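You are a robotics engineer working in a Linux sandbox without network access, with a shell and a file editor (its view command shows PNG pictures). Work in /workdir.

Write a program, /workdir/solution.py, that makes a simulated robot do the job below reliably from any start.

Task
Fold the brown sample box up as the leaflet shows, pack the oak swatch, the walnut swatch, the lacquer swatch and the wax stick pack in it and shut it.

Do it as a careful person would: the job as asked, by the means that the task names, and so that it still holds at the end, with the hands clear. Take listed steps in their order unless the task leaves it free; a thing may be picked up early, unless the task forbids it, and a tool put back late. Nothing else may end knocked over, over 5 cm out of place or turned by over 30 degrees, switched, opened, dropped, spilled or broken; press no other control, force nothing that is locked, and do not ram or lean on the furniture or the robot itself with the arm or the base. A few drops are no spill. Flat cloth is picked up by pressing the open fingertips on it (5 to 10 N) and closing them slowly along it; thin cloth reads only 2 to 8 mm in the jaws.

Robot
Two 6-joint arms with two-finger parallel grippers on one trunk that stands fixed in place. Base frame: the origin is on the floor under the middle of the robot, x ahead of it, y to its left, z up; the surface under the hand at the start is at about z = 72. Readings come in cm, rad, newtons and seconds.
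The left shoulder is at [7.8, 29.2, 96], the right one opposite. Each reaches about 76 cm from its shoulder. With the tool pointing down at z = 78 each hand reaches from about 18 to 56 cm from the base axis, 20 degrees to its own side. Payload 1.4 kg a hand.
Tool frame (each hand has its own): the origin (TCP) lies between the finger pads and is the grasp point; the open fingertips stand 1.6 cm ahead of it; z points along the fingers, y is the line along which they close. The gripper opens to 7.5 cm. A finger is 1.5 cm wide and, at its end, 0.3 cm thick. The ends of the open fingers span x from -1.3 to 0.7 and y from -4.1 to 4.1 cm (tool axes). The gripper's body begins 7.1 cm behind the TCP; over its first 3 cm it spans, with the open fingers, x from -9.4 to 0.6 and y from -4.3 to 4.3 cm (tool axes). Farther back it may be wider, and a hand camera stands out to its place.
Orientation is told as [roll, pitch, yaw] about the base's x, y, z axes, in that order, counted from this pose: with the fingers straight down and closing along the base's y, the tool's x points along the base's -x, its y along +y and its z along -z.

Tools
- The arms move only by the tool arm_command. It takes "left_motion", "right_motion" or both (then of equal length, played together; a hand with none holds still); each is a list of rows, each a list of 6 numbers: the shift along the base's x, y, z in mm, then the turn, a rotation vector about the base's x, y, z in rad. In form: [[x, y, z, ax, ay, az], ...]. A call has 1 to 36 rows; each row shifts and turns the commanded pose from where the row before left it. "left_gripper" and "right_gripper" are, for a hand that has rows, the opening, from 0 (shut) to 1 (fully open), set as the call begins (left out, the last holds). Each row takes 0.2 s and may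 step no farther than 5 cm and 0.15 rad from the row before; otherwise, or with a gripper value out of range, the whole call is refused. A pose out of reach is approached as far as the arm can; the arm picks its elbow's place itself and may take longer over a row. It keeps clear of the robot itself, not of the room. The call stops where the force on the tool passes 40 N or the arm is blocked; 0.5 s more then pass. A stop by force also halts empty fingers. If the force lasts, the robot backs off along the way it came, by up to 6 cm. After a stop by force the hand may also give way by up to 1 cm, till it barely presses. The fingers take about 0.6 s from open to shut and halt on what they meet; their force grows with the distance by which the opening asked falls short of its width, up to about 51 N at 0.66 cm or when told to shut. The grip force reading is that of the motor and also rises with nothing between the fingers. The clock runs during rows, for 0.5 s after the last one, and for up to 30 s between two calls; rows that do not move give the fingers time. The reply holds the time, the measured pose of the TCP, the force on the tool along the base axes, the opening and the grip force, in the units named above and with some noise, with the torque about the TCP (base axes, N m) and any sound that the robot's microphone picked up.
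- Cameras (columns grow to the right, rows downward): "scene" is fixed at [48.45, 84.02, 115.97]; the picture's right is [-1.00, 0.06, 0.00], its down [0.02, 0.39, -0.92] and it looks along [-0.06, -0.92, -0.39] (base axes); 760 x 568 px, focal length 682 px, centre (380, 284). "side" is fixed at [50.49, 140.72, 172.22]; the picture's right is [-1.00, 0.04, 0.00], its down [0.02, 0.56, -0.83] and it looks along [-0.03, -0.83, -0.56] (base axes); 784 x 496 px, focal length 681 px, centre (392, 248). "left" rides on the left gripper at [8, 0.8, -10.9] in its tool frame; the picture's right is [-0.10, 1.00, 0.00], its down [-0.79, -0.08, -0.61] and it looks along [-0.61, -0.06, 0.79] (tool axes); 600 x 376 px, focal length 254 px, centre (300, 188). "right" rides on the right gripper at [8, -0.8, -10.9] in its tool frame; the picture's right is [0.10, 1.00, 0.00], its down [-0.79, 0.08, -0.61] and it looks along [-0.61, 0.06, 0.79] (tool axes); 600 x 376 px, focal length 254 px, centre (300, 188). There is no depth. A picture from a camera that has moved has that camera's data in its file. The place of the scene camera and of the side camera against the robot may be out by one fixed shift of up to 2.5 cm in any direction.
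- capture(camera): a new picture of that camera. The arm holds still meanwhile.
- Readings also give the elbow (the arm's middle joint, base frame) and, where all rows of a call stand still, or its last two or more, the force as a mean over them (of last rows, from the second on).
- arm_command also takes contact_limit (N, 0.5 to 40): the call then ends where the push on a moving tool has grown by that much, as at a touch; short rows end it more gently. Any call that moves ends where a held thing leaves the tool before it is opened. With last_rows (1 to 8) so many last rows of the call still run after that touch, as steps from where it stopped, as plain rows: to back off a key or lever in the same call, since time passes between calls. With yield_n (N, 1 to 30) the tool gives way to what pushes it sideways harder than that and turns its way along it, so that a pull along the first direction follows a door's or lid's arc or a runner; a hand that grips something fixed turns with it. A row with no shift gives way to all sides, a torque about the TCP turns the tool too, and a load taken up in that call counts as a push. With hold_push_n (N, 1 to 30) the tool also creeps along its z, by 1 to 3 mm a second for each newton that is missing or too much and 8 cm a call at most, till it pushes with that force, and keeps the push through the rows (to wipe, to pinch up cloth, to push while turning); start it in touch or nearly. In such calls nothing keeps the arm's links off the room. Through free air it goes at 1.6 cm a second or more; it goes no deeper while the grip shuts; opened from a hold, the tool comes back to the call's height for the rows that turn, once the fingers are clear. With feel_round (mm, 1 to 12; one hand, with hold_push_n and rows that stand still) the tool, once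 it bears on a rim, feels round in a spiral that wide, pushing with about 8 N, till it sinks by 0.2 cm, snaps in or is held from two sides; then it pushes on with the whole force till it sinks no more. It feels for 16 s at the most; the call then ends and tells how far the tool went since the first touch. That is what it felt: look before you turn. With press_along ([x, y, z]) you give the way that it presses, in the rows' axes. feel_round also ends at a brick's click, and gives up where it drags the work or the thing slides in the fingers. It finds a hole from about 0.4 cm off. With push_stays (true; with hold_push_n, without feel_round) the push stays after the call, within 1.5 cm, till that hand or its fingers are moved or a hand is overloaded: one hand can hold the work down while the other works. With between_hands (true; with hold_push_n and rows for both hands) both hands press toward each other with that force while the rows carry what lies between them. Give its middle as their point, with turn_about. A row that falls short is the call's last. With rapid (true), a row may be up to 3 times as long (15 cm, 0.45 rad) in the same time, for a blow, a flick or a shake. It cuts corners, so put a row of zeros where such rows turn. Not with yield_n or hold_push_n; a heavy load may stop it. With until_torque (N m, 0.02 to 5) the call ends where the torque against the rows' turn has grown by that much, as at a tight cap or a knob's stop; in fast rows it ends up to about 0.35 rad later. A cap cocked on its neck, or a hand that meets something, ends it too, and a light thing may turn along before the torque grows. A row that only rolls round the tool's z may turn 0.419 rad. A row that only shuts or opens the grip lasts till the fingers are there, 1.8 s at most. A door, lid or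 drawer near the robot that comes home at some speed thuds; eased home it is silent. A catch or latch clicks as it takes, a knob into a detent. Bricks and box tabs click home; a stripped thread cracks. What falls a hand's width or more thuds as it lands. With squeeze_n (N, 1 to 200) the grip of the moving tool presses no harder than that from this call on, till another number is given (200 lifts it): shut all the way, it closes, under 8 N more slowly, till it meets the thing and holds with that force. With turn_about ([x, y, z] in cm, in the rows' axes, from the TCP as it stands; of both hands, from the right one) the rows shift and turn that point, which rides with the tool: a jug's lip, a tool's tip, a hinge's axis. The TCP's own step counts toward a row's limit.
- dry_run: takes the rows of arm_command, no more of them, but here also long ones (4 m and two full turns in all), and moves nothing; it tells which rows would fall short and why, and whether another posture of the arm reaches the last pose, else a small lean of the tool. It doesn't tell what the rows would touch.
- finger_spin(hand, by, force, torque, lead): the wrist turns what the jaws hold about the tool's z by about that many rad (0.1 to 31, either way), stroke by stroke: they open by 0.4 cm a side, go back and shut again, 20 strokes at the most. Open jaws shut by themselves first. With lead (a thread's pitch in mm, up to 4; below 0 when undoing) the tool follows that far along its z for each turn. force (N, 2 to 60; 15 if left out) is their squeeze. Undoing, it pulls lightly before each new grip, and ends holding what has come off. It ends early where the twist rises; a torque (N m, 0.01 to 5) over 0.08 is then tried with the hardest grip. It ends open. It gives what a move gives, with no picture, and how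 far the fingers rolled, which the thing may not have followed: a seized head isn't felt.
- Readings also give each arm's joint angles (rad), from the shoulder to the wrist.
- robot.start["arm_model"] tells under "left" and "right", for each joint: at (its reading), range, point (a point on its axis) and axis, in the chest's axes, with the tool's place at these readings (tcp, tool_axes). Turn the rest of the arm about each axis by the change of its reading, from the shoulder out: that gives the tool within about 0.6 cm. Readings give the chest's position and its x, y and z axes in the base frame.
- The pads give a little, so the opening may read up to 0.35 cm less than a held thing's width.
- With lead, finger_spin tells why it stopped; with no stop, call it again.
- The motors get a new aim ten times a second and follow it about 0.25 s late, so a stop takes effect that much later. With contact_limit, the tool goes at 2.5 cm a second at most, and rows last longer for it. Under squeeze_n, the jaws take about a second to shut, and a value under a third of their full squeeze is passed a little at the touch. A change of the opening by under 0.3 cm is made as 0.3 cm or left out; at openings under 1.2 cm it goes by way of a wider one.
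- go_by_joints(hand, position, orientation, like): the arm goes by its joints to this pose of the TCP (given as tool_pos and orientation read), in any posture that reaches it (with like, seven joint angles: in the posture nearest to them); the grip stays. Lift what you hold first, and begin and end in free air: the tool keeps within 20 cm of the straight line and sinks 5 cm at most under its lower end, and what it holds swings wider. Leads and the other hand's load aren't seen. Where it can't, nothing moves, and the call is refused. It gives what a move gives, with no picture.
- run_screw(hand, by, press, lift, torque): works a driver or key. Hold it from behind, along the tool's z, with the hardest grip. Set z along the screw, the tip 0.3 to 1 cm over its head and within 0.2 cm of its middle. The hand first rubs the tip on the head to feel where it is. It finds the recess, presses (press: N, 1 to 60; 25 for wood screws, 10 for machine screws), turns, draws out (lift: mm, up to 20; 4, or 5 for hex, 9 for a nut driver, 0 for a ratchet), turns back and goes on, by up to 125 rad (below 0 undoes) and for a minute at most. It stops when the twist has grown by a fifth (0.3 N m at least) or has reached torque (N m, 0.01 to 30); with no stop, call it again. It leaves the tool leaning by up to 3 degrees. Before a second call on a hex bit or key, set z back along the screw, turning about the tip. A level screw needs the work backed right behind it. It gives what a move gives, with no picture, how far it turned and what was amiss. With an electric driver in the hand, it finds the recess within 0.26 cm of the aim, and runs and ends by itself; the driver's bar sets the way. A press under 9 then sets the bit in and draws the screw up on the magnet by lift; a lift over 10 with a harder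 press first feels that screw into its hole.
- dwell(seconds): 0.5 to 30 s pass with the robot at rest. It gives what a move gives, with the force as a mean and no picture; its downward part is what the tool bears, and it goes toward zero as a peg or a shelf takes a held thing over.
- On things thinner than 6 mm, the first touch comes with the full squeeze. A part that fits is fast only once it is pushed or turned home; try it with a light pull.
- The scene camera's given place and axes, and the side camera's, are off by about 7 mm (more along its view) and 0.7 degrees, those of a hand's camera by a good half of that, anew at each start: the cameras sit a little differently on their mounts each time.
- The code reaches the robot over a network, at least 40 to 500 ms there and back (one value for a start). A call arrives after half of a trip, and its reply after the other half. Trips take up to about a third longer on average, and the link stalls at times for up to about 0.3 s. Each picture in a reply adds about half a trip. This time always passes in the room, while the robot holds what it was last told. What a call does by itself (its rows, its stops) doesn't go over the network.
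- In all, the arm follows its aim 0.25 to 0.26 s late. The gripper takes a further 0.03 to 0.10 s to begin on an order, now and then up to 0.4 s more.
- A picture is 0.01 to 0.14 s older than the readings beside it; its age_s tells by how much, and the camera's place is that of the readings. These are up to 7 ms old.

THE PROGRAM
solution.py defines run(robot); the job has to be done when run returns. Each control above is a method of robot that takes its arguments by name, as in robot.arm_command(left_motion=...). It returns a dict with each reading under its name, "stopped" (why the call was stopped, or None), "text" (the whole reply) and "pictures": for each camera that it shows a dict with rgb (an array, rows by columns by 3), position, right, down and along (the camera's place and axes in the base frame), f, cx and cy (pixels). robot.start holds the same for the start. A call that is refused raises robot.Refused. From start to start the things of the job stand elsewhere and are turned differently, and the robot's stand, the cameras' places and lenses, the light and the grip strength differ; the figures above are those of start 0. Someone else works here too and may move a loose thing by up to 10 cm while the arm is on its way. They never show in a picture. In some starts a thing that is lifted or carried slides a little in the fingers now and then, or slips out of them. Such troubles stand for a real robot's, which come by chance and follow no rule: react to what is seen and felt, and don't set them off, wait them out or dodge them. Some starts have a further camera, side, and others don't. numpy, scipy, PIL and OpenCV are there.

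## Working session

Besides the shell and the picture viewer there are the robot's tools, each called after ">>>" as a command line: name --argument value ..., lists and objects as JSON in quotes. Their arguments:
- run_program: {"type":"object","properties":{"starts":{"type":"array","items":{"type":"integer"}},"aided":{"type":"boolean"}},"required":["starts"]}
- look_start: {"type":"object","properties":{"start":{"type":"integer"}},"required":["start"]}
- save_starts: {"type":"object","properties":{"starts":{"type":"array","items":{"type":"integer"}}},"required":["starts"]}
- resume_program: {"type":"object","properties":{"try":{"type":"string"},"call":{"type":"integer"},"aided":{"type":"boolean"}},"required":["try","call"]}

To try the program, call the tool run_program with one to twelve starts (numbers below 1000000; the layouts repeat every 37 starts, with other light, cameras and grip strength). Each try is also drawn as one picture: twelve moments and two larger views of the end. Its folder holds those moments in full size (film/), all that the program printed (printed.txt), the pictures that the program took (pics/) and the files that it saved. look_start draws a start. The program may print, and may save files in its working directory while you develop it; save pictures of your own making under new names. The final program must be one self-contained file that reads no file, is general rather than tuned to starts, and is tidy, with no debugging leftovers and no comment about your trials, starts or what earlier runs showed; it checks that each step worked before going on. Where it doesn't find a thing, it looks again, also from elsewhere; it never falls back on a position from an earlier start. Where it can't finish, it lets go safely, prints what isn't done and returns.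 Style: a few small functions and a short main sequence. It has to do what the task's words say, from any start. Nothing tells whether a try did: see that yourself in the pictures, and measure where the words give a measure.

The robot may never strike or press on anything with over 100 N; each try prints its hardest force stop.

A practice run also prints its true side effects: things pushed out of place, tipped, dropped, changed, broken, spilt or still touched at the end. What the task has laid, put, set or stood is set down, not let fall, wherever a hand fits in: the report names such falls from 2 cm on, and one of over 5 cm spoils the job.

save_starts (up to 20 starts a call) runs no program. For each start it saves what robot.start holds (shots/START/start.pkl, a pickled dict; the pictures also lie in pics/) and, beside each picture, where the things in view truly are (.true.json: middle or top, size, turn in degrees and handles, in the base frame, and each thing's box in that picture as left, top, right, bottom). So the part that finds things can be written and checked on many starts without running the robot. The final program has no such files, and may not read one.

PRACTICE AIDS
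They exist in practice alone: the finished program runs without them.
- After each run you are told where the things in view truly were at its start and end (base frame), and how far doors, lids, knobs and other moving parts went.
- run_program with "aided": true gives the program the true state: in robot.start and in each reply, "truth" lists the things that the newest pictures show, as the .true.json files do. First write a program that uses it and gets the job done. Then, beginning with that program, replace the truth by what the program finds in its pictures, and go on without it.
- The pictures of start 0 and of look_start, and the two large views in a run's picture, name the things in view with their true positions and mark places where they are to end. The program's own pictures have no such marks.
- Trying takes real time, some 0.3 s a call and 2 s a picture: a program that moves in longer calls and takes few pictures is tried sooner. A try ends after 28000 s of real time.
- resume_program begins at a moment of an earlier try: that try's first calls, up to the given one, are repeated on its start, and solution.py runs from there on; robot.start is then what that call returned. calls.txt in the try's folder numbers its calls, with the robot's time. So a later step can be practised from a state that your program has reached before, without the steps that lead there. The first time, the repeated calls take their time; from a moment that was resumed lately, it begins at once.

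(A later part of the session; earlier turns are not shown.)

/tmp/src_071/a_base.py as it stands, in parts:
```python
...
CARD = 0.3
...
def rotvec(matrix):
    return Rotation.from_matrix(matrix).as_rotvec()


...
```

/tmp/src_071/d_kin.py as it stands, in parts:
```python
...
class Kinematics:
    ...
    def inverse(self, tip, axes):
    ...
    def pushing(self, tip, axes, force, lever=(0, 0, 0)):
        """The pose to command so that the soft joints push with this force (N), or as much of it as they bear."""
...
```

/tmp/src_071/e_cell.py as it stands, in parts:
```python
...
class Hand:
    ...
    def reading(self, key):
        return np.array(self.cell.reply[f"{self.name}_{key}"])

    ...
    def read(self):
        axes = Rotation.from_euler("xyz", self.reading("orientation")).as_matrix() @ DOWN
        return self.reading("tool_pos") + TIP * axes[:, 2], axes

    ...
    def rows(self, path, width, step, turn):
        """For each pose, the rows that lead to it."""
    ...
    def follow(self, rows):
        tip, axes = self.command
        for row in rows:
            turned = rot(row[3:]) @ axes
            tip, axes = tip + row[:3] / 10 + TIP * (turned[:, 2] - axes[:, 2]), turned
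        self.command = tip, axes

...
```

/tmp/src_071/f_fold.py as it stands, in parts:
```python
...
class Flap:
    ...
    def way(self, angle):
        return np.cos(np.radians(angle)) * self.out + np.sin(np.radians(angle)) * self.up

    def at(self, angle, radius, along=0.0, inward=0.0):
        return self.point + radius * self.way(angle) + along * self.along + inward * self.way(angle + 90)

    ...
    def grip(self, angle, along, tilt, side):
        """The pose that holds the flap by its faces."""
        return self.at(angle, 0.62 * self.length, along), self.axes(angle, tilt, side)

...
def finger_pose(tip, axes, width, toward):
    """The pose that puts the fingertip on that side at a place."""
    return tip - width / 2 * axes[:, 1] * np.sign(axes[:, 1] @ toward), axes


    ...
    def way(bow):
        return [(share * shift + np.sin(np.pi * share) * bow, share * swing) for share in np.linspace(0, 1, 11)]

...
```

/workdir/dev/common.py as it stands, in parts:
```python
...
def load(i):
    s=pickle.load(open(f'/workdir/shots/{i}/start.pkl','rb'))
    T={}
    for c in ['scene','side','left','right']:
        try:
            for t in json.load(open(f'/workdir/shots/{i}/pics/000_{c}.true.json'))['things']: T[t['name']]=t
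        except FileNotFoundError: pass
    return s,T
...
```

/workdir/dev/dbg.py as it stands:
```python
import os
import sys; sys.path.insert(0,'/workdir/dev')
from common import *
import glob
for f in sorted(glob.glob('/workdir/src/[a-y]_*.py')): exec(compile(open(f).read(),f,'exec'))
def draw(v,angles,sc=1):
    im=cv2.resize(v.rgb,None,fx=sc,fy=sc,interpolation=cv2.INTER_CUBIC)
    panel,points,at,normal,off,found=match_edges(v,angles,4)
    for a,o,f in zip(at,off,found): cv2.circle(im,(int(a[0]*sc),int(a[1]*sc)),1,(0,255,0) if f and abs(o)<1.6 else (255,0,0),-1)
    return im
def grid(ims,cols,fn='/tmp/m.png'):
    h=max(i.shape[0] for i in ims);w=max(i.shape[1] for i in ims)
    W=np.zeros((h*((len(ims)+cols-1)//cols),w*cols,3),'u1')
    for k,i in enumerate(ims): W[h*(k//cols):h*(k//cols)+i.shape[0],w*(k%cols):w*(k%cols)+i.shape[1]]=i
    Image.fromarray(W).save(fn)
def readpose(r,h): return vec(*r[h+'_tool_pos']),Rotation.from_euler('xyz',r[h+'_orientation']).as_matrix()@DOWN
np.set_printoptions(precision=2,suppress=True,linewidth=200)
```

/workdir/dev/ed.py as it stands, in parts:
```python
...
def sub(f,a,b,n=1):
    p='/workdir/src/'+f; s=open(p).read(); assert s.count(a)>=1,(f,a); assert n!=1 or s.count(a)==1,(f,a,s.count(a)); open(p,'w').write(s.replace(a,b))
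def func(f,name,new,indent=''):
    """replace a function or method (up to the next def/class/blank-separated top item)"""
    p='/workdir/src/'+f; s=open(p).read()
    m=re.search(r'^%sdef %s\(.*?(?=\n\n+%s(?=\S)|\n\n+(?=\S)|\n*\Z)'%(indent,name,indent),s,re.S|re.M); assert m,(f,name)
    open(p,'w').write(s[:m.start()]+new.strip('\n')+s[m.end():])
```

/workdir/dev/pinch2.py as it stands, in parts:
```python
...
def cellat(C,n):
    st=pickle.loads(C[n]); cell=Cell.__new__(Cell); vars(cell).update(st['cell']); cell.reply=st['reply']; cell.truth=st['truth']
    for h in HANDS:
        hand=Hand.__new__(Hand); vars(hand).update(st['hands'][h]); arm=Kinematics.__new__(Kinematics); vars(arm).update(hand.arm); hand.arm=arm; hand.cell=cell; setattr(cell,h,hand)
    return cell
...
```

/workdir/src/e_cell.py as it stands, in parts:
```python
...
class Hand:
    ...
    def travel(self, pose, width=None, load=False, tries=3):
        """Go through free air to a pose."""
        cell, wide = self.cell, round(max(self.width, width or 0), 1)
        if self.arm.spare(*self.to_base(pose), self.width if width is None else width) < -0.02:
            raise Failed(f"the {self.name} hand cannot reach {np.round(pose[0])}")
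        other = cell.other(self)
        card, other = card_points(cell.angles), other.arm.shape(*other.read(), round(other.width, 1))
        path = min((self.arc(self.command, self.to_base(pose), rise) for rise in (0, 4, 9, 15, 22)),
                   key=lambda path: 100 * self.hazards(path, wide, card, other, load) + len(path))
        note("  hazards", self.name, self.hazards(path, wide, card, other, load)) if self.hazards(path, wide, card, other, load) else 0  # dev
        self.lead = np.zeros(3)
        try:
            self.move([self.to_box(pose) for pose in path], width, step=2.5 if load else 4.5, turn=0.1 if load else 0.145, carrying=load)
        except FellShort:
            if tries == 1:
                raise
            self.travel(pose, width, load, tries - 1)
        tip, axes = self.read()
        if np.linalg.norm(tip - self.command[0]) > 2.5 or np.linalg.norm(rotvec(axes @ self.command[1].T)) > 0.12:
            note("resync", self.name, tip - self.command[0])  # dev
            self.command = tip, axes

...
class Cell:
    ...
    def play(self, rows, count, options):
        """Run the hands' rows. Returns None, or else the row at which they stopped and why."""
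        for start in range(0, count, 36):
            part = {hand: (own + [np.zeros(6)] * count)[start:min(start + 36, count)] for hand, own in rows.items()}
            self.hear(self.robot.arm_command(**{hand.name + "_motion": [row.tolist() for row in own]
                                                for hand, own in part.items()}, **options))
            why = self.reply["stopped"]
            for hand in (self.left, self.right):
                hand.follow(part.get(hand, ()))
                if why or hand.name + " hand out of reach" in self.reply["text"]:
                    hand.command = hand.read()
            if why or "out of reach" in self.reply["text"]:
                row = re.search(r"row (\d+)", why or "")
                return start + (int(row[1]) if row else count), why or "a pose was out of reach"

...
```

```bash
cd /workdir; python3 - <<'E'
exec(open('/workdir/dev/ed.py').read())
sub('e_cell','''            part = {hand: (own + [np.zeros(6)] * count)[start:min(start + 36, count)] for hand, own in rows.items()}
''','''            part = {hand: (own + [np.zeros(6)] * count)[start:min(start + 36, count)] for hand, own in rows.items()}
            still = {hand: hand.read() for hand in (self.left, self.right) if hand not in part}
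''')
sub('e_cell','''                    hand.command = hand.read()
            if why or "out''','''                    hand.command = still.get(hand) or hand.read()
            if why or "out''')
sub('e_cell','''        if np.linalg.norm(tip - self.command[0]) > 2.5 or np.linalg.norm(rotvec(axes @ self.command[1].T)) > 0.12:
''','''        if np.linalg.norm(tip - self.command[0]) > 1.2 or np.linalg.norm(rotvec(axes @ self.command[1].T)) > 0.021:
''')
E
cat dev/ed.py; cat dev/part; W=150 dev/part 071_start34 1 60; W=150 dev/part 071_start29 135 150
```

```text
import re
def sub(f,a,b,n=1):
    p='/workdir/src/'+f; s=open(p).read(); assert s.count(a)>=1,(f,a); assert n!=1 or s.count(a)==1,(f,a,s.count(a)); open(p,'w').write(s.replace(a,b))
def func(f,name,new,indent=''):
    """replace a function or method (up to the next def/class/blank-separated top item)"""
    p='/workdir/src/'+f; s=open(p).read()
    m=re.search(r'^%sdef %s\(.*?(?=\n\n+%s(?=\S)|\n\n+(?=\S)|\n*\Z)'%(indent,name,indent),s,re.S|re.M); assert m,(f,name)
    open(p,'w').write(s[:m.start()]+new.strip('\n')+s[m.end():])
#!/usr/bin/env python3
# part RUN_startK a b : log lines between calls a and b
import sys,re,os
a,b=int(sys.argv[2]),int(sys.argv[3]); n=0; pend=[]
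for l in open('/workdir/runs/'+sys.argv[1]+'/log.txt'):
    m=re.match(r'\s*(?:[a-zA-Z!]+ )+?(\d+) ',l) if not l.startswith(('---','items','  haz','  felt','  miss')) else None
    if 'trim' in l and not os.environ.get('TRIM'): continue
    if m:
        n=int(m[1])
        if a<=n<=b: print(''.join(pend),end=''); print(l.rstrip()[:int(os.environ.get('W',140))])
        pend=[]
    else: pend.append(l.rstrip()[:120]+'\n')
located 9 5 [45.04,-13.19] -132.45 boxerr [-0.5,-0.2] 0.4  TRUE
items True oak [58.9,12.3] wal [73.0,20.5] lac [65.1,-4.7] wax [71.5,5.5]
--- pinch sideR right 2 -1 10
look 12 r 0.94 off [0.0,-0.1,0.1] [1.1,-1.4,-4.3] boxerr [-0.3,-0.1] 0.5
  felt 16 0.55 -0.04 [0.91,-0.25,4.6]
  shut 18 r tip [10.7,1.8,-0.3] w 6.6 g 21 F [-1,-1,28]  boxerr [-0.1,-0.0] 0.5
STOP 19 stopped in row 10 (right hand): the force on the tool passed its limit at 76 N (the readings are from after the stop); the commanded pose is n
  rolled 19 r tip [10.9,1.5,3.0] w 4.4 g 0 F [-1,1,0] sideR=22 boxerr [-0.5,-0.1] 0.5
  held 20 r tip [10.1,1.9,2.4] w 0.0 g 0 F [1,0,1] sideR=20 boxerr [-0.3,-0.1] 0.5
TXT 21 right hand out of reach, approached as far as the arm can: row 1 (row 1: joint 4 at its end (1 is at the shoulder); short by 1.6 cm and 0.07 ra
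!!! FAILED 21 fold_flap sideR (2, -2, 5, -5) 85 92 a pose was out of reach
resync right [1.76,1.35,-1.42]
located 33 5 [46.69,-12.05] -133.51 boxerr [-0.0,-0.3] -0.5 sideR=16 TRUE sideR=20
items True oak [59.0,12.4] wal [73.1,20.4] lac [65.4,-4.3] wax [71.6,5.5]
--- pinch sideR right -2 1 10
look 36 r 0.88 off [-0.0,-0.2,0.1] [1.1,-0.5,-4.3] boxerr [0.2,-0.2] -0.4 sideR 22/20
  felt 40 0.55 0.02 [-0.39,-1.48,5.3]
  shut 42 r tip [11.5,-2.6,-0.5] w 5.33 g 13 F [1,0,25] sideR=21 boxerr [0.6,-0.2] 0.6
  rolled 43 r tip [9.9,-2.3,1.6] w 4.03 g 19 F [2,2,28] sideR=65 boxerr [0.3,-0.2] -0.4
  held 44 r tip [9.9,-2.4,1.6] w 4.0 g 17 F [1,0,28] sideR=65 boxerr [0.3,-0.2] -0.4
look 47 r 0.77 off [-0.0,-0.2,0.1] [1.1,-0.5,-4.3] boxerr [0.1,-0.2] 0.6 sideR 37/36
--- roll sideR 155.0 left -5 -30 -1
look 50 l 0.84 off [0.2,0.4,-0.5] [1.5,1.1,-0.9] boxerr [-0.6,-0.2] -0.1 sideR 38/36
  felt 57 0.55 0.45 [-0.57,-0.41,3.0]
  around 58 l tip [10.2,-5.0,1.1] w 3.0 g 0 F [2,1,2] sideR=18 boxerr [-0.9,0.3] -2.1 tilt 19
  gripped 59 l tip [10.7,-5.0,0.6] w 0.0 g 42 F [-1,-1,2] sideR=16 boxerr [-1.7,0.6] -4.1 tilt 11
--- pinch sideL left -5 -1 10
look 137 l 0.94 off [0.1,0.6,-0.5] [3.7,1.7,-3.8] boxerr [-0.8,-0.4] 0.1 fearR -28/-29
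  felt 143 1.0 -0.13 [-0.54,-1.84,3.2]
  shut 145 l tip [-10.1,-5.3,-0.6] w 6.52 g 19 F [1,2,25]  boxerr [-1.0,-0.3] 0.1
STOP 146 stopped in row 12 (left hand): the force on the tool passed its limit at 48 N (the readings are from after the stop); the commanded pose is n
  rolled 146 l tip [-9.0,-4.2,1.6] w 4.06 g 0 F [-1,2,3] sideL=17 boxerr [-0.7,-0.0] 0.1
  held 147 l tip [-8.4,-4.2,1.3] w 4.08 g 0 F [-1,0,0] sideL=17 boxerr [-0.4,0.2] 0.1
look 150 l 0.95 off [0.1,0.6,0.2] [2.9,-0.6,-3.8] boxerr [-0.6,0.7] 0.1 fearR -28/-29 sideL 20/17Traceback (most recent call last):
  File "<stdin>", line 2, in <module>
  File "<string>", line 3, in sub
FileNotFoundError: [Errno 2] No such file or directory: '/workdir/src/e_cell'
```

```bash
cd /workdir; python3 - <<'E'
exec(open('/workdir/dev/ed.py').read())
sub('e_cell.py','''            part = {hand: (own + [np.zeros(6)] * count)[start:min(start + 36, count)] for hand, own in rows.items()}
''','''            part = {hand: (own + [np.zeros(6)] * count)[start:min(start + 36, count)] for hand, own in rows.items()}
            still = {hand: hand.read() for hand in (self.left, self.right) if hand not in part}
''')
sub('e_cell.py','''                    hand.command = hand.read()
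            if why or "out''','''                    hand.command = still.get(hand) or hand.read()
            if why or "out''')
sub('e_cell.py','''        if np.linalg.norm(tip - self.command[0]) > 2.5 or np.linalg.norm(rotvec(axes @ self.command[1].T)) > 0.12:
''','''        if np.linalg.norm(tip - self.command[0]) > 1.2 or np.linalg.norm(rotvec(axes @ self.command[1].T)) > 0.021:
''')
E
python3 - <<'E'
import pickle,numpy as np
np.set_printoptions(precision=2,suppress=True,linewidth=200)
exec(open('/workdir/dev/pinch2.py').read().split("if __name__")[0])
for s,n,h in ((34,19,'right'),(29,146,'left'),(34,43,'right')):
    d='/workdir/runs/071_start%d'%s
    H=pickle.load(open(d+'/hist.pkl','rb')); C=pickle.load(open(d+'/cps.pkl','rb'))
    c=cellat(C,n-1); hand=getattr(c,h); kw=[x for x in H if x[0]==n][0][2]
    print(s,'limits',hand.arm.limits.T, 'read',hand.arm.inverse(*hand.read()),hand.reading('joint angles'))
    for row in kw[h+'_motion']:
        hand.follow([np.array(row)]); print(np.array(row),hand.command[0],hand.arm.inverse(*hand.command))
    print([x for x in H if x[0]==n][0][3]['text'][:400])
E
```

```text
34 limits [[-2.58 -1.54  0.03 -1.54  0.03 -2.06]
 [ 3.02  2.06  3.05  1.54  3.11  2.06]] read [0.14 0.74 1.88 0.53 1.57 0.81] [0.14 0.74 0.   1.89 0.53 1.57 0.81]
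[ 6.79  3.68  0.66 -0.02  0.   -0.  ] [ 34.68 -25.05  67.13] [0.16 0.88 1.9  0.55 1.72 0.82]
[18.84 10.72 -0.05 -0.05  0.01 -0.01] [ 36.54 -24.06  67.15] [0.2  0.94 1.76 0.65 1.76 0.88]
[12.93  8.38 -2.57 -0.03  0.   -0.01] [ 37.83 -23.26  66.9 ] [0.22 0.99 1.66 0.72 1.78 0.92]
[12.93  8.37 -2.58 -0.03  0.   -0.01] [ 39.11 -22.47  66.66] [0.24 1.05 1.55 0.79 1.8  0.96]
[12.87  9.32 -5.64 -0.03  0.   -0.01] [ 40.39 -21.57  66.11] [0.26 1.12 1.43 0.86 1.82 1.01]
[12.87  9.31 -5.65 -0.03  0.   -0.01] [ 41.67 -20.68  65.56] [0.28 1.19 1.29 0.94 1.83 1.05]
[ 9.7   7.68 -6.9  -0.02  0.   -0.01] [ 42.63 -19.94  64.88] [0.3  1.27 1.17 1.   1.85 1.08]
[ 9.7   7.67 -6.9  -0.02  0.   -0.01] [ 43.59 -19.2   64.2 ] [0.31 1.35 1.03 1.08 1.86 1.12]
[11.51  9.95 -8.87 -0.05  0.02 -0.02] [ 44.7  -18.26  63.35] [0.34 1.51 0.73 1.26 1.88 1.18]
[0. 0. 0. 0. 0. 0.] [ 44.7  -18.26  63.35] [0.34 1.51 0.73 1.26 1.88 1.18]
t: 31.1
left_tool_pos: [27.04, 33.05, 99.62]
left_orientation: [0.009, 0.009, 0.0]
left_contact_force: [0.0, 0.2, 0.3]
left_wrist_torque: [0.02, 0.0, 0.01]
left_gripper_width: 7.5
left_grasp_force: 0.0
left_joint angles: [-0.113, -0.052, 0.0, 1.815, 1.388, 1.58, -0.112]
left_elbow: [6.6, 30.09, 122.38]
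right_tool_pos: [39.46, -21.17, 76.14]
right_orientation: [-0.721, 0.063, -0.63]
right_contact_f
29 limits [[-2.58 -1.54  0.03 -1.54  0.03 -2.06]
 [ 3.02  2.06  3.05  1.54  3.11  2.06]] read [0.69 1.05 1.23 0.79 1.51 0.14] [0.69 1.05 0.   1.23 0.79 1.51 0.14]
[-1.61 -3.97  1.98  0.02 -0.01  0.  ] [36.92  5.08 64.69] [0.71 1.2  1.28 0.75 1.66 0.15]
[-1.71 -5.75  1.97  0.03 -0.02  0.  ] [36.78  4.54 64.9 ] [0.73 1.21 1.26 0.77 1.7  0.18]
[-1.7  -5.75  1.95  0.03 -0.02  0.  ] [36.64  4.01 65.1 ] [0.75 1.22 1.23 0.8  1.73 0.21]
[-2.12 -9.15  0.53  0.03 -0.03  0.01] [36.47  3.15 65.17] [0.78 1.24 1.18 0.83 1.77 0.26]
[-2.11 -9.15  0.51  0.03 -0.03  0.01] [36.31  2.28 65.23] [0.81 1.27 1.13 0.87 1.8  0.3 ]
[ -2.08 -10.66  -2.05   0.03  -0.03   0.01] [36.14  1.26 65.04] [0.84 1.31 1.05 0.91 1.84 0.35]
[ -2.07 -10.67  -2.07   0.03  -0.03   0.01] [35.98  0.23 64.86] [0.87 1.35 0.97 0.96 1.88 0.4 ]
[-1.87 -9.29 -3.84  0.02 -0.03  0.01] [35.82 -0.67 64.49] [0.9  1.4  0.88 1.01 1.9  0.44]
[-1.86 -9.3  -3.85  0.02 -0.03  0.01] [35.67 -1.56 64.12] [0.92 1.47 0.77 1.07 1.93 0.48]
[-0.77 -7.35 -3.74  0.02 -0.02  0.01] [35.62 -2.27 63.76] [0.94 1.53 0.65 1.14 1.95 0.52]
[-0.77 -7.35 -3.75  0.02 -0.02  0.01] [35.57 -2.97 63.41] [0.95 1.64 0.45 1.25 1.97 0.56]
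[0. 0. 0. 0. 0. 0.] [35.57 -2.97 63.41] [0.95 1.64 0.45 1.25 1.97 0.56]
t: 340.9
left_tool_pos: [38.97, -2.1, 75.23]
left_orientation: [0.653, -0.084, -0.594]
left_contact_force: [1.9, 0.0, 2.9]
left_wrist_torque: [0.04, 0.0, 0.0]
left_gripper_width: 4.06
left_grasp_force: 0.1
left_joint angles: [0.955, 1.463, 0.0, 0.459, 1.41, 2.204, 0.452]
left_elbow: [22.3, 6.99, 98.8]
right_tool_pos: [27.2, -33.09, 99.59]
right_orientation: [-0.007, -0.002, -0.005]
right_contact_f
34 limits [[-2.58 -1.54  0.03 -1.54  0.03 -2.06]
 [ 3.02  2.06  3.05  1.54  3.11  2.06]] read [ 0.49  0.6   2.17  0.39  1.57 -1.98] [ 0.49  0.6   0.    2.16  0.39  1.57 -1.98]
[ 0.16  2.61 -0.96 -0.02  0.03  0.01] [ 28.96 -20.86  67.85] [ 0.49  0.75  2.17  0.56  1.49 -1.97]
[19.42 14.81 -0.34 -0.03  0.02  0.02] [ 30.88 -19.43  67.83] [ 0.51  0.82  2.01  0.67  1.51 -1.96]
[14.33 10.83 -2.38 -0.02  0.01  0.01] [ 32.3  -18.38  67.6 ] [ 0.53  0.87  1.91  0.74  1.52 -1.95]
[14.32 10.83 -2.39 -0.02  0.01  0.01] [ 33.73 -17.33  67.37] [ 0.54  0.93  1.79  0.81  1.53 -1.94]
[13.86 10.79 -5.38 -0.02  0.    0.01] [ 35.11 -16.29  66.84] [ 0.55  1.    1.67  0.87  1.54 -1.93]
[13.85 10.78 -5.39 -0.02  0.    0.01] [ 36.49 -15.25  66.31] [ 0.56  1.07  1.54  0.94  1.56 -1.92]
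[10.36  8.14 -6.57 -0.02  0.    0.  ] [ 37.53 -14.46  65.66] [ 0.57  1.14  1.43  1.    1.57 -1.91]
[10.36  8.14 -6.58 -0.02  0.    0.  ] [ 38.56 -13.67  65.01] [ 0.58  1.21  1.31  1.06  1.58 -1.9 ]
[ 14.43  10.82 -12.66  -0.04   0.01   0.  ] [ 39.99 -12.64  63.77] [ 0.59  1.35  1.09  1.18  1.59 -1.88]
[0. 0. 0. 0. 0. 0.] [ 39.99 -12.64  63.77] [ 0.59  1.35  1.09  1.18  1.59 -1.88]
t: 91.2
left_tool_pos: [27.05, 33.0, 99.61]
left_orientation: [0.0, 0.002, 0.0]
left_contact_force: [0.8, 0.4, 0.3]
left_wrist_torque: [0.0, 0.0, -0.01]
left_gripper_width: 7.5
left_grasp_force: 0.1
left_joint angles: [-0.117, -0.058, 0.0, 1.819, 1.382, 1.571, -0.117]
left_elbow: [6.51, 30.12, 122.4]
right_tool_pos: [38.99, -16.38, 74.8]
right_orientation: [0.717, -0.036, 2.466]
right_contact_forc
```

```bash
cd /workdir; TRIM=1 W=150 dev/part 071_start34 48 135; cat dev/looks.py | head -30
```

```text
--- roll sideR 155.0 left -5 -30 -1
look 50 l 0.84 off [0.2,0.4,-0.5] [1.5,1.1,-0.9] boxerr [-0.6,-0.2] -0.1 sideR 38/36
  trim 55 [-0.04,-0.64,-0.72] [0.05,-0.12,0.15] [-1.4,0.2,-0.2]
  felt 57 0.55 0.45 [-0.57,-0.41,3.0]
  around 58 l tip [10.2,-5.0,1.1] w 3.0 g 0 F [2,1,2] sideR=18 boxerr [-0.9,0.3] -2.1 tilt 19
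  gripped 59 l tip [10.7,-5.0,0.6] w 0.0 g 42 F [-1,-1,2] sideR=16 boxerr [-1.7,0.6] -4.1 tilt 11
  roll failed
look 62 l 0.82 off [0.2,0.4,-0.7] [2.1,0.9,-0.9] boxerr [-0.3,-0.2] 0.7 sideR 26/26
--- roll sideR 155.0 left -2 -30 -1
  hazards left 3
TXT 63 left hand out of reach, approached as far as the arm can: row 4 (row 4: the arm would meet the other arm; short by 0.8 cm and 0.017 rad)
  hazards left 2
TXT 64 left hand out of reach, approached as far as the arm can: row 1 (row 1: the arm would meet the other arm; short by 0.8 cm and 0.017 rad)
  hazards left 2
TXT 65 left hand out of reach, approached as far as the arm can: row 1 (row 1: the arm would meet the other arm; short by 0.7 cm and 0.017 rad)
  roll failed
TXT 67 left hand out of reach, approached as far as the arm can: row 4 (row 4: the arm would meet the other arm; short by 1.4 cm and 0.0 rad)
look 68 l 0.78 off [0.2,0.3,-0.7] [2.0,0.9,-0.9] boxerr [-0.2,-0.2] 0.7 sideR 24/26
--- roll sideR 155.0 left -2 -30 -1
  hazards left 3
TXT 69 left hand out of reach, approached as far as the arm can: row 1 (row 1: the arm would meet the other arm; short by 1.9 cm and 0.017 rad)
  hazards left 3
TXT 70 left hand out of reach, approached as far as the arm can: row 1 (row 1: the arm would meet the other arm; short by 1.9 cm and 0.017 rad)
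  hazards left 3
TXT 71 left hand out of reach, approached as far as the arm can: row 1 (row 1: the arm would meet the other arm; short by 1.9 cm and 0.017 rad)
  roll failed
TXT 73 left hand out of reach, approached as far as the arm can: row 2 (row 2: the arm would meet the other arm; short by 1.5 cm and 0.0 rad)
look 74 l 0.79 off [0.2,0.3,-0.7] [2.1,0.8,-0.9] boxerr [-0.2,-0.2] 0.9 sideR 23/26
--- roll sideR 155.0 left -2 -30 -1
  hazards left 3
TXT 75 left hand out of reach, approached as far as the arm can: row 1 (row 1: the arm would meet the other arm; short by 1.8 cm and 0.035 rad)
  hazards left 3
TXT 76 left hand out of reach, approached as far as the arm can: row 1 (row 1: the arm would meet the other arm; short by 1.8 cm and 0.035 rad)
  hazards left 3
TXT 77 left hand out of reach, approached as far as the arm can: row 1 (row 1: the arm would meet the other arm; short by 1.9 cm and 0.035 rad)
  roll failed
TXT 79 left hand out of reach, approached as far as the arm can: row 2 (row 2: the arm would meet the other arm; short by 1.5 cm and 0.0 rad)
look 80 l 0.83 off [0.2,0.3,-0.7] [2.0,0.9,-0.9] boxerr [-0.3,-0.2] 0.4 sideR 24/26
--- roll sideR 155.0 left -2 -30 -1
  hazards left 3
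TXT 81 left hand out of reach, approached as far as the arm can: row 1 (row 1: the arm would meet the other arm; short by 1.9 cm and 0.017 rad)
  hazards left 3
TXT 82 left hand out of reach, approached as far as the arm can: row 1 (row 1: the arm would meet the other arm; short by 1.9 cm and 0.017 rad)
  hazards left 3
TXT 83 left hand out of reach, approached as far as the arm can: row 1 (row 1: the arm would meet the other arm; short by 1.9 cm and 0.017 rad)
  roll failed
TXT 85 left hand out of reach, approached as far as the arm can: row 2 (row 2: the arm would meet the other arm; short by 1.5 cm and 0.0 rad)
look 86 l 0.79 off [0.2,0.3,-0.7] [2.0,0.8,-0.9] boxerr [-0.2,-0.2] 0.7 sideR 24/26
--- roll sideR 155.0 left -2 -30 -1
  hazards left 3
TXT 87 left hand out of reach, approached as far as the arm can: row 1 (row 1: the arm would meet the other arm; short by 1.9 cm and 0.017 rad)
  hazards left 3
TXT 88 left hand out of reach, approached as far as the arm can: row 1 (row 1: the arm would meet the other arm; short by 1.9 cm and 0.017 rad)
  hazards left 3
TXT 89 left hand out of reach, approached as far as the arm can: row 1 (row 1: the arm would meet the other arm; short by 1.9 cm and 0.017 rad)
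  roll failed
TXT 91 left hand out of reach, approached as far as the arm can: row 2 (row 2: the arm would meet the other arm; short by 1.5 cm and 0.0 rad)
look 92 l 0.81 off [0.2,0.3,-0.7] [2.1,0.8,-0.9] boxerr [-0.2,-0.2] 0.9 sideR 23/26
--- roll sideR 155.0 left -2 -30 -1
  hazards left 3
TXT 93 left hand out of reach, approached as far as the arm can: row 1 (row 1: the arm would meet the other arm; short by 1.9 cm and 0.035 rad)
  hazards left 3
TXT 94 left hand out of reach, approached as far as the arm can: row 1 (row 1: the arm would meet the other arm; short by 1.8 cm and 0.035 rad)
  hazards left 3
TXT 95 left hand out of reach, approached as far as the arm can: row 1 (row 1: the arm would meet the other arm; short by 1.9 cm and 0.035 rad)
  roll failed
TXT 97 left hand out of reach, approached as far as the arm can: row 2 (row 2: the arm would meet the other arm; short by 1.5 cm and 0.0 rad)
look 98 l 0.81 off [0.1,0.3,-0.7] [2.1,0.7,-0.9] boxerr [-0.2,-0.2] 0.9 sideR 22/26
--- roll sideR 155.0 left -2 -30 -1
  hazards left 3
TXT 99 left hand out of reach, approached as far as the arm can: row 1 (row 1: the arm would meet the other arm; short by 1.9 cm and 0.035 rad)
  hazards left 3
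TXT 100 left hand out of reach, approached as far as the arm can: row 1 (row 1: the arm would meet the other arm; short by 1.8 cm and 0.035 rad)
  hazards left 3
TXT 101 left hand out of reach, approached as far as the arm can: row 1 (row 1: the arm would meet the other arm; short by 1.9 cm and 0.035 rad)
  roll failed
TXT 103 left hand out of reach, approached as far as the arm can: row 2 (row 2: the arm would meet the other arm; short by 1.5 cm and 0.0 rad)
look 104 l 0.81 off [0.1,0.3,-0.7] [2.1,0.8,-0.9] boxerr [-0.2,-0.2] 0.9 sideR 22/26
--- roll sideR 155.0 left -2 -30 -1
  hazards left 3
TXT 105 left hand out of reach, approached as far as the arm can: row 1 (row 1: the arm would meet the other arm; short by 1.9 cm and 0.035 rad)
  hazards left 3
TXT 106 left hand out of reach, approached as far as the arm can: row 1 (row 1: the arm would meet the other arm; short by 1.9 cm and 0.035 rad)
  hazards left 3
TXT 107 left hand out of reach, approached as far as the arm can: row 1 (row 1: the arm would meet the other arm; short by 1.9 cm and 0.035 rad)
  roll failed
TXT 109 left hand out of reach, approached as far as the arm can: row 2 (row 2: the arm would meet the other arm; short by 1.5 cm and 0.0 rad)
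look 110 l 0.8 off [0.1,0.3,-0.7] [2.1,0.7,-0.9] boxerr [-0.1,-0.2] 0.9 sideR 22/26
!!! FAILED 110 fold_flap sideR (2, -2, 5, -5) 85 92 the sideR does not stay up
TXT 113 left hand out of reach, approached as far as the arm can: row 2 (row 2: the arm would meet the other arm; short by 1.6 cm and 0.0 rad)
located 122 5 [46.56,-11.95] -137.23 boxerr [0.1,-0.6] 0.2 sideR=20 TRUE sideR=26
items True oak [59.3,12.2] wal [73.4,20.1] lac [65.9,-4.4] wax [71.9,5.2]
--- roll sideR 155.0 left -5 -30 -1
look 125 l 0.82 off [0.2,0.3,-0.7] [2.3,1.1,-0.9] boxerr [-0.1,-0.5] 0.6 sideR 25/26
  trim 130 [-0.08,-0.05,-0.62] [-0.03,-0.11,-0.0] [-0.9,0.0,-0.2]
  felt 132 0.55 -0.04 [1.6,0.71,2.5]
  around 133 l tip [10.9,-4.8,1.1] w 3.02 g 0 F [1,0,0] sideR=27 boxerr [-0.1,-0.5] 0.6
  gripped 134 l tip [10.5,-4.7,1.8] w 0.2 g 55 F [-1,-3,4] sideR=54 boxerr [-0.5,-0.5] 1.6
# looks.py [run dir] n n n : draw the fitted model on these looks -> /tmp/m.png
import sys,subprocess,pickle
exec(open('/workdir/dev/dbg.py').read())
a=sys.argv[1:]
d=a.pop(0) if not a[0].isdigit() else subprocess.getoutput('/workdir/dev/last')
LK=[l for l in pickle.load(open(d+'/looks.pkl','rb')) if str(l['n']) in a]
ims=[]
for l in LK:
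    v=View(dict(rgb=l['rgb'],position=l['eye'],right=l['axes'][:,0],down=l['axes'][:,1],along=l['axes'][:,2],f=l['f'],cx=l['centre'][0],cy=l['centre'][1]))
    im=cv2.resize(np.ascontiguousarray(l['rgb'][...,::-1]),None,fx=1.3,fy=1.3)
    panel,points,at,normal,offset,found=match_edges(v,l['angles'],4)
    for p,o,f in zip(at,offset,found): cv2.circle(im,tuple(int(x*1.3*8) for x in p),10,(0,255,0) if f and abs(o)<1.6 else (0,0,255),-1,cv2.LINE_AA,3)
    cv2.putText(im,'%d %s'%(l['n'],l['hand']),(5,20),0,.6,(255,0,255),2); ims.append(im)
while len(ims)%2 and len(ims)>1: ims.append(ims[0]*0)
cv2.imwrite('/tmp/m.png',np.vstack([np.hstack(ims[i:i+2]) for i in range(0,len(ims),2)]))
```

```bash
cd /workdir; python3 - <<'E'
exec(open('/workdir/dev/ed.py').read())
func('f_fold.py','pinch_path','''
def pinch_path(hand, flap, along, side, press=28):
    """Poses that roll the open hand about its inner fingertip, which presses on the card next to a flap."""
    pivot, span = flap.at(0, flap.length - 6.9, along, CARD / 2), 6.9
    path = [finger_pose(pivot + lift * Z, flap.axes(86.5, 0, side), span + 0.9, -flap.out) for lift in (1.4, -0.3)]
    for lean, slack in ((-3.5, 0.9), (-3.5, 0.2), (-1, 0.1), (6, 0), (15, -0.3), (24, -0.8), (31, -1.5), (37, -1.9)):
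        pose = finger_pose(pivot, flap.axes(90 + lean, 0, side), span + slack, -flap.out)
        path.append(hand.pushing(pose, -press * Z, pivot - pose[0]))
    return path
''')
func('f_fold.py','approach','''
def approach(flap, along, tilt, side):
    """Poses that bring the fingers, 3 cm open, round a flap's edge; under a low flap, one slides along the table."""
    tip, axes = flap.grip(flap.taken, along, tilt, side)
    if not flap.low:
        return [(tip - back * axes[:, 2], axes) for back in (5.5, 3, 0)]
    edge, low = flap.at(flap.now, flap.length, along), 0.3 + 0.45 * abs(np.sin(np.radians(tilt)))
    slope = flap.way(flap.taken) / flap.way(flap.taken)[2]
    under = edge - (edge[2] - low) * slope
    outside = under + 1.05 * np.linalg.norm(slope) * flap.out
    above = outside + max(edge[2] + 0.2 - low, 0.6) * slope
    path = [finger_pose(spot, axes, 3, flap.out) for spot in (above + 3.4 * Z, above, outside, under)]
    return path + [(under - 0.3 * Z, axes)]
''')
E
cat dev/dbg.py | head -30; cat dev/dry; cat dev/x19.py; sed -n 1,60p dev/fake.py
```

```text
import os
import sys; sys.path.insert(0,'/workdir/dev')
from common import *
import glob
for f in sorted(glob.glob('/workdir/src/[a-y]_*.py')): exec(compile(open(f).read(),f,'exec'))
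def draw(v,angles,sc=1):
    im=cv2.resize(v.rgb,None,fx=sc,fy=sc,interpolation=cv2.INTER_CUBIC)
    panel,points,at,normal,off,found=match_edges(v,angles,4)
    for a,o,f in zip(at,off,found): cv2.circle(im,(int(a[0]*sc),int(a[1]*sc)),1,(0,255,0) if f and abs(o)<1.6 else (255,0,0),-1)
    return im
def grid(ims,cols,fn='/tmp/m.png'):
    h=max(i.shape[0] for i in ims);w=max(i.shape[1] for i in ims)
    W=np.zeros((h*((len(ims)+cols-1)//cols),w*cols,3),'u1')
    for k,i in enumerate(ims): W[h*(k//cols):h*(k//cols)+i.shape[0],w*(k%cols):w*(k%cols)+i.shape[1]]=i
    Image.fromarray(W).save(fn)
def readpose(r,h): return vec(*r[h+'_tool_pos']),Rotation.from_euler('xyz',r[h+'_orientation']).as_matrix()@DOWN
np.set_printoptions(precision=2,suppress=True,linewidth=200)
#!/bin/bash
# dry xN.py starts... : offline dry tests, summary
cd /workdir; f=$1; shift; export OMP_NUM_THREADS=1 OPENBLAS_NUM_THREADS=1
printf '%s\n' "$@" | xargs -P 2 -I{} sh -c "timeout 200 python3 dev/fake.py dev/$f {} > /tmp/fake/out{}.txt 2>&1"
for s in "$@"; do o=/tmp/fake/out$s.txt; echo "$s $(grep FINISHED $o) carry $(grep -c -e '--- carry' $o) steer $(grep -c -e '--- steer' $o) haz $(grep -c hazards $o) unr $(grep -c UNREACH $o) $(tail -1 $o) | $(grep -e '--- arrange' $o | cut -d' ' -f3 | tr '\n' ' ') | $(grep FAILED $o | head -1 | cut -c5-110)"; done
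def job(robot):
    do_job(Cell(robot)); note('FINISHED',robot.n)
# offline dry test: a robot that goes exactly where it is told; looks do nothing.  fake.py xN.py start [x y yaw]
import sys,os,time
exec(open('/workdir/dev/dbg.py').read())
os.makedirs('/tmp/fake/'+sys.argv[2],exist_ok=True); os.chdir('/tmp/fake/'+sys.argv[2])
exec(open('/workdir/dev/hooks.py').read()); exec(open('/workdir/'+sys.argv[1]).read()); BLOB=None
if os.environ.get('CP'):
    import base64,zlib; BLOB=base64.b64encode(zlib.compress(open('/workdir/'+os.environ['CP'],'rb').read()))
S,T=load(int(sys.argv[2])); S['truth']=list(T.values())
if len(sys.argv)>3:
    b=T['brown sample box']; b['centre'][:2]=map(float,sys.argv[3:5]); b['yaw']=float(sys.argv[5])
class Fake:
    Refused=Exception; held=4.5
    def __init__(s): s.start=S; s.r={k:v for k,v in (pickle.load(open('/workdir/'+os.environ['CP'],'rb'))['reply'] if os.environ.get('CP') else S).items() if k not in('pictures','truth')}; s.r['text']=''; s.r['stopped']=None; s.cell=None
    def arm_command(s,**kw):
        r=dict(s.r)
        for h in HANDS:
            if h+'_motion' in kw:
                p,A=readpose(r,h)
                for row in kw[h+'_motion']:
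                    assert np.linalg.norm(row[:3])<=50 and np.linalg.norm(row[3:])<=.15,row
                    p=p+np.array(row[:3])/10; A=rot(row[3:])@A
                r[h+'_tool_pos']=p; r[h+'_orientation']=Rotation.from_matrix(A@DOWN).as_euler('xyz')
                K=Kinematics(S,h)
                if K.spare(p+TIP*A[:,2],A,2)<-.1: note('UNREACH',h,p)
                if h+'_gripper' in kw: r[h+'_gripper_width']=max(7.5*kw[h+'_gripper'],s.held if kw.get('squeeze_n')==11 else 1.5 if kw.get('squeeze_n')==14 else 4.5 if kw.get('squeeze_n',200)==21 else 0.2)
                if h+'_gripper' in kw: r[h+'_grasp_force']=10. if kw[h+'_gripper']==0 else 0.
        s.r=r; return r
    def dwell(s,**kw): return dict(s.r,text='click' if kw['seconds']==4 else '')
    def capture(s,**kw): return s.r
Hand.look=lambda self,slid=0,**u: None
Hand.view=lambda self: None
def overview(cell,rounds): return []
def locate_box(cell,views,*a):
    if not os.environ.get('CP') and not cell.items: truebox(cell)
    return []
def locate_items(cell,views):
    return locate_items2(cell,views) or True
def locate_items2(cell,views):
    if not cell.items and not cell.packed:
        for n in ITEMS: cell.items[n]=vec(*TRUTH[n]['centre'][:2],72),TRUTH[n]['yaw']
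def measure(self,*a):
    st=int(sys.argv[2]); self.free,self.clear=pickle.load(open('/workdir/dev/tables.pkl','rb'))[st]; self.fixed=np.clip(6*(1.5-self.clear),0,28)
Table.measure=measure
def sight_item(hand,name,reach): return hand.cell.item(name)
def pick_up(hand,name,grip,f=pick_up):
    Fake.held=held_width(name,grip); return f(hand,name,grip)
where=lambda *a: None
Hand.touch=lambda self,pose,height=0: self.move([pose])
_n=note
note=lambda *a: None if isinstance(a[0],str) and a[0] in('  trim','TXT','  felt','  miss') else _n(*a)
t=time.time(); run(Fake()); print(open('log.txt').read()); print('%.1fs'%(time.time()-t))
```

```bash
cd /workdir; cat src/h_items.py; cat src/a_base.py | sed -n 1,92p
```

```text
# ---- The items ----
# A grip is (turn from the item's x axis toward which the hand leans, lean, camera side, shift toward the near end).

GRIPS = [(turn, lean, side, 0) for lean, side in ((12, 1), (22, 1), (0, 1), (30, 1), (36, 1), (42, 1), (12, -1), (22, -1))
         for turn in (90, 270, 0, 180)]
FAR_GRIPS = [(turn + sign * skew, lean, 1, short) for lean, skew, short in (
    (46, 0, 1.2), (46, 14, 1.2), (48, 0, 2.1), (48, 26, 0.8), (51, 0, 2.3), (51, 14, 1.8), (53, 0, 2.6), (53, 16, 2.3))
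    for turn in (90, 270, 0, 180) for sign in ((1, -1) if skew else (1,))]
PLACES_IN_BOX = [vec(x, y, CARD) for y in (3.3, -2.6) for x in (-3.2, 3.2)]


def gripping(place, grip, lift=0.0):
    """The pose that holds an item which lies at this place, or this far above it."""
    (spot, yaw), (turn, lean, side, short) = place, grip
    toward = heading(yaw + turn)
    height = 0.35 + lean / 120 + max(lean - 48, 0) / 9
    return spot + (height + lift) * Z + (short - lean / 60) * toward, tool_axes(leaning(toward, lean), side * toward)


def held_width(name, grip):
    return ITEMS[name][abs(wrap(grip[0], 180)) < 45]


def item_points(name, place):
    return np.mgrid[-0.5:0.51:0.125, -0.5:0.51:0.125, 0.5:1.1:0.5].reshape(3, -1).T * ITEMS[name] @ turn_z(place[1]).T + place[0]


def can_work_at(hand, place, grip, width, solid):
    path = [gripping(place, grip, lift) for lift in (0, 3, 7)]
    return hand.reaches(path, width) and not any(hand_meets(pose, width, solid, 0.2 if grip[1] < 48 else -0.2) for pose in path)


def plan_carry(cell, name, goals, grips=GRIPS):
    """A hand, a grip, and a few of the goals (lists of places, the best first) that suit both ends of the way."""
    solid = np.concatenate([card_points(cell.angles, ["floor"])] + [item_points(*packed) for packed in cell.packed.items()]
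                           + [item_points(other, cell.item(other)) for other in cell.items if other != name])
    solid = solid[solid[:, 2] > 0.6]

    def suited(hand, grip, goal):
        return next(((spot, toward - grip[0]) for spot, toward in goal if can_work_at(
            hand, (spot, toward - grip[0]), grip, held_width(name, grip) + 1.1 if spot[2] > 0.1 else 7.5, solid)), None)

    with cell.table.ignoring_items():
        ways = [(hand, grip) for grip, hand in product(grips, (cell.left, cell.right)) if can_work_at(hand, cell.item(name), grip, 7.5, solid)]
        for hand, grip in (way for goal, way in product(goals, ways) if suited(*way, goal)):
            places = []
            for goal in goals:
                if len(places) < 3 and all(np.linalg.norm(goal[0][0] - spot) > 5 for spot, _ in places):
                    places += filter(None, [suited(hand, grip, goal)])
            return hand, grip, places


def sight_item(hand, name, reach):
    """Look for an item near where it was. Returns its place, with the height that the hand's readings give it."""
    cell = hand.cell
    spot, yaw = cell.item(name)
    found = find_item([hand.view()], cell.angles, name, spot, reach, 0.5)
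    note("  sight", cell.robot.n, name, found and (found[0] - spot).round(1), found and wrap(found[1] - yaw, 180))  # dev
    if not found:
        raise Lost(f"the {name} is not where it was")
    found = found[0], yaw + wrap(found[1] - yaw, 90)
    cell.note_item(name, found)
    if np.linalg.norm((found[0] - spot)[:2]) > 3.5 or abs(found[1] - yaw) > 15:
        raise Moved(f"the {name} was moved")
    return found


def close_in(hand, name, pose_at, width):
    """Bring the hand near its pose at an item, looking twice on the way. Returns the item's place."""
    def backed(place, back, up):
        tip, axes = pose_at(place)
        return tip - back * axes[:, 2] + up * Z, axes

    hand.travel(backed(hand.cell.item(name), 4.5, 3), width)
    spot, yaw = sight_item(hand, name, 14)
    hand.move([backed((spot * vec(1, 1, 0.6), yaw), 2, 1.8)], step=1.5)
    hand.trim(0.3)
    spot, yaw = sight_item(hand, name, 6)
    return spot * vec(1, 1, 0.8), yaw


def pick_up(hand, name, grip):
    place = close_in(hand, name, partial(gripping, grip=grip), 7.5)
    with suppress(FellShort):
        hand.move([gripping(place, grip, 1.8)], step=0.8)
        hand.trim(0.2)
    with suppress(FellShort):
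        hand.move([gripping(place, grip, -0.1)], step=0.5, settle=1)
    hand.move([hand.aim], 0, squeeze_n=11, settle=7)
    where(hand, "picked", "-")  # dev
    note("  miss", hand.pose[0] - gripping(place, grip)[0], hand.reading("joint angles")[3])  # dev
    if not ITEMS[name][0] - 0.55 < hand.width < ITEMS[name][1] + 0.35 + abs(wrap(grip[0], 90)) / 16:
        raise Failed(f"the fingers missed the {name}")
    hand.cell.note_item(name, None)
    tip, axes = gripping(place, grip, 4)
    hand.move([(tip - grip[3] * axes[:, 2], axes)], step=1, carrying=True)


def bring_over(hand, grip, place, into_box):
    """Bring the held item to just above a place. Returns whether nothing lies in its way there."""
    hand.travel(gripping(place, grip, 7 if into_box else 4), load=True)
    if into_box:
        with suppress(Lost):
            hand.look(0.3)
    for lift in (5.5, 2.8) if into_box else (2.8,):
        hand.move([gripping(place, grip, lift)], step=0.8, carrying=True)
        hand.trim(0.25)
    hand.move([gripping(place, grip, 0.6)], step=0.5, settle=1, carrying=True)
    where(hand, "over", "-")  # dev
    return hand.pose[0][2] < hand.aim[0][2] + 0.7


def set_down(hand, name, grip, place, into_box):
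    """Lower the held item and let go; in the box's back row, first slide it on toward the back to make room."""
    width, back_row = hand.width, into_box and place[0][1] > 0
    place = place[0] + 1.3 * Y * back_row, place[1]
    hand.move([gripping(place, grip, 0.6), gripping(place, grip, -0.5)], step=0.4, settle=1, carrying=True)
    where(hand, "set", "-")  # dev
    if not hand.loaded:
        raise Slipped(f"the {name} left the fingers")
    hand.move([gripping(place, grip, -0.1)], width + 1.2 if into_box else 7.5, settle=2, squeeze_n=200)
    place = place[0] - 0.3 * Y * back_row, place[1] + 90 * (abs(width - held_width(name, grip)) > 0.65 + abs(wrap(grip[0], 90)) / 16)
    if into_box:
        hand.cell.packed[name] = place
    else:
        hand.cell.note_item(name, place)
    tip, axes = hand.aim
    hand.move([(tip + 2.5 * Z - 0.8 * Y * into_box, axes), (tip + 7 * Z - 1.3 * Y * into_box, axes)], step=1.2)


def carry(cell, name, way, into_box):
    """Take an item to the first of its places that proves to be free."""
    hand, grip, places = way
    note("--- carry", name, hand.name, *grip, *places[0], len(places))  # dev
    cell.other(hand).park()
    pick_up(hand, name, grip)
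    for place in places:
        if bring_over(hand, grip, place, into_box) or place is places[-1]:
            return set_down(hand, name, grip, place, into_box)
        note("  blocked place")  # dev
        hand.move([gripping(place, grip, 7)], step=1, carrying=True)


def plan_pack(cell, name):
    free = [spot for spot in PLACES_IN_BOX if all(np.linalg.norm(spot - other) > 3.5 for other, _ in cell.packed.values())]
    return plan_carry(cell, name, [[(spot + shift, toward) for shift in (0, 0.3 * Y, -0.3 * X * np.sign(spot[0])) for toward in (-90, 90, 0, 180)] for spot in free])


def work_area(cell):
    """Points (base frame) that the card covers now or will cover at the stations ahead."""
    walls = card_points({**cell.angles, **SQUARE})[::7]
    return np.concatenate([cell.in_base(card_points(cell.angles)[::7])] + [walls @ turn_z(yaw).T + vec(*spot, TABLE) for spot, yaw in cell.stations])


def spare_places(cell, name):
    """Places on the table, the best first, that are out of the way and easy to reach; each with the way to a shoulder."""
    table, spots, found = cell.table, Table.GRID[::3, ::3].reshape(-1, 3) + TABLE * Z, []
    others = [spot for other, (spot, _) in cell.items.items() if other != name] + [-999 * X]
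    spots = spots[(table.free[table.cells(spots)] > 4.5) & (table.clear[table.cells(spots)] > 6) & (spots[:, 0] > 28)]
    room = np.minimum(cdist(spots[:, :2], work_area(cell)[:, :2]).min(1) - 7.5, cdist(spots, others).min(1) - 8.5)
    for hand in (cell.left, cell.right):
        reach = np.linalg.norm((spots - hand.arm.points[0])[:, :2], axis=1)
        cost = np.abs(reach - 47) + 0.2 * np.linalg.norm(spots - cell.items[name][0], axis=1) - 2 * np.minimum(room, 5)
        found += [(cost[k], (spots[k] - cell.origin) @ cell.turn * vec(1, 1, 0), hand) for k in np.argsort(cost) if room[k] > 0 and reach[k] < 63][:25]
    return [(spot, bearing(hand.toward_shoulder(spot))) for _, spot, hand in sorted(found, key=lambda way: way[0])]


def plan_aside(cell, name):
    """A way to take an item to where it is out of the way and easy to take; a far one is taken by its near end."""
    goals = [[place] for place in spare_places(cell, name)]
    for grips, bend in ((GRIPS, 0.55), (FAR_GRIPS, 0.7), (FAR_GRIPS, 0.5), (FAR_GRIPS, 0.3), (FAR_GRIPS, 0.1)):
        with cell.stretching(bend):
            way = plan_carry(cell, name, goals, grips)
        if way:
            return way


def put_aside(cell, name):
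    """Move an item out of the way, or else another one that hinders the hand from taking it."""
    spot = cell.item(name)[0]
    before = spot + 14 * cell.left.toward_shoulder(spot)
    for moved in sorted(cell.items, key=lambda other: (other != name) * np.linalg.norm(cell.item(other)[0] - before)):
        way = plan_aside(cell, moved)
        if way:
            with cell.stretching(0.1):
                return carry(cell, moved, way, False)
    raise Failed(f"the {name} is out of reach")


def pack(cell, name):
    if name not in cell.items:
        raise Lost(f"the {name} is not to be seen")
    for _ in range(5):
        way = plan_pack(cell, name)
        if way:
            return carry(cell, name, way, True)
        put_aside(cell, name)
    raise Failed(f"the {name} cannot be brought into the box")
import re
from contextlib import contextmanager, suppress
from copy import copy
from functools import cached_property, lru_cache, partial
from itertools import product

import cv2
import numpy as np
from scipy.ndimage import distance_transform_edt, gaussian_filter1d, map_coordinates
from scipy.optimize import minimize
from scipy.spatial.distance import cdist
from scipy.spatial.transform import Rotation

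HANDS = ("left", "right")
DOWN = np.diag([-1.0, 1.0, -1.0])
X, Y, Z = np.eye(3)
TIP = 1.6
CARD = 0.3
TABLE = 72.0


def vec(*values):
    return np.array(values, float)


def unit(v):
    return v / np.maximum(np.linalg.norm(v, axis=-1, keepdims=True), 1e-9)


def rot(v):
    angle = float(np.sqrt(v[0] ** 2 + v[1] ** 2 + v[2] ** 2))
    if angle < 1e-12:
        return np.eye(3)
    k = np.array([[0, -v[2], v[1]], [v[2], 0, -v[0]], [-v[1], v[0], 0]]) / angle
    return np.eye(3) + np.sin(angle) * k + (1 - np.cos(angle)) * k @ k


def rotvec(matrix):
    return Rotation.from_matrix(matrix).as_rotvec()


def turn_z(degrees):
    return rot([0, 0, np.radians(degrees)])


def heading(degrees):
    return vec(np.cos(np.radians(degrees)), np.sin(np.radians(degrees)), 0)


def bearing(v):
    return np.degrees(np.arctan2(v[1], v[0]))


def wrap(degrees, period=360):
    return (degrees + period / 2) % period - period / 2


def ramp(values, none, full):
    return np.clip((values - none) / (full - none), 0, 1)


def tool_axes(back, camera):
    """The tool's axes when its body lies toward `back` of the fingertips and its camera toward `camera`."""
    z = -unit(back)
    x = unit(camera - (camera @ z) * z)
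    return np.array([x, np.cross(z, x), z]).T


def leaning(toward, degrees):
    return np.cos(np.radians(degrees)) * Z + np.sin(np.radians(degrees)) * toward


class Failed(Exception):
    """A step did not work."""


class Slipped(Failed):
    """What the fingers held has left them."""


class FellShort(Failed):
    """An arm did not reach a pose on its way."""


class Lost(Failed):
    """A thing is not seen where it should be."""


class Moved(Failed):
    """An item was found in a new place."""
```

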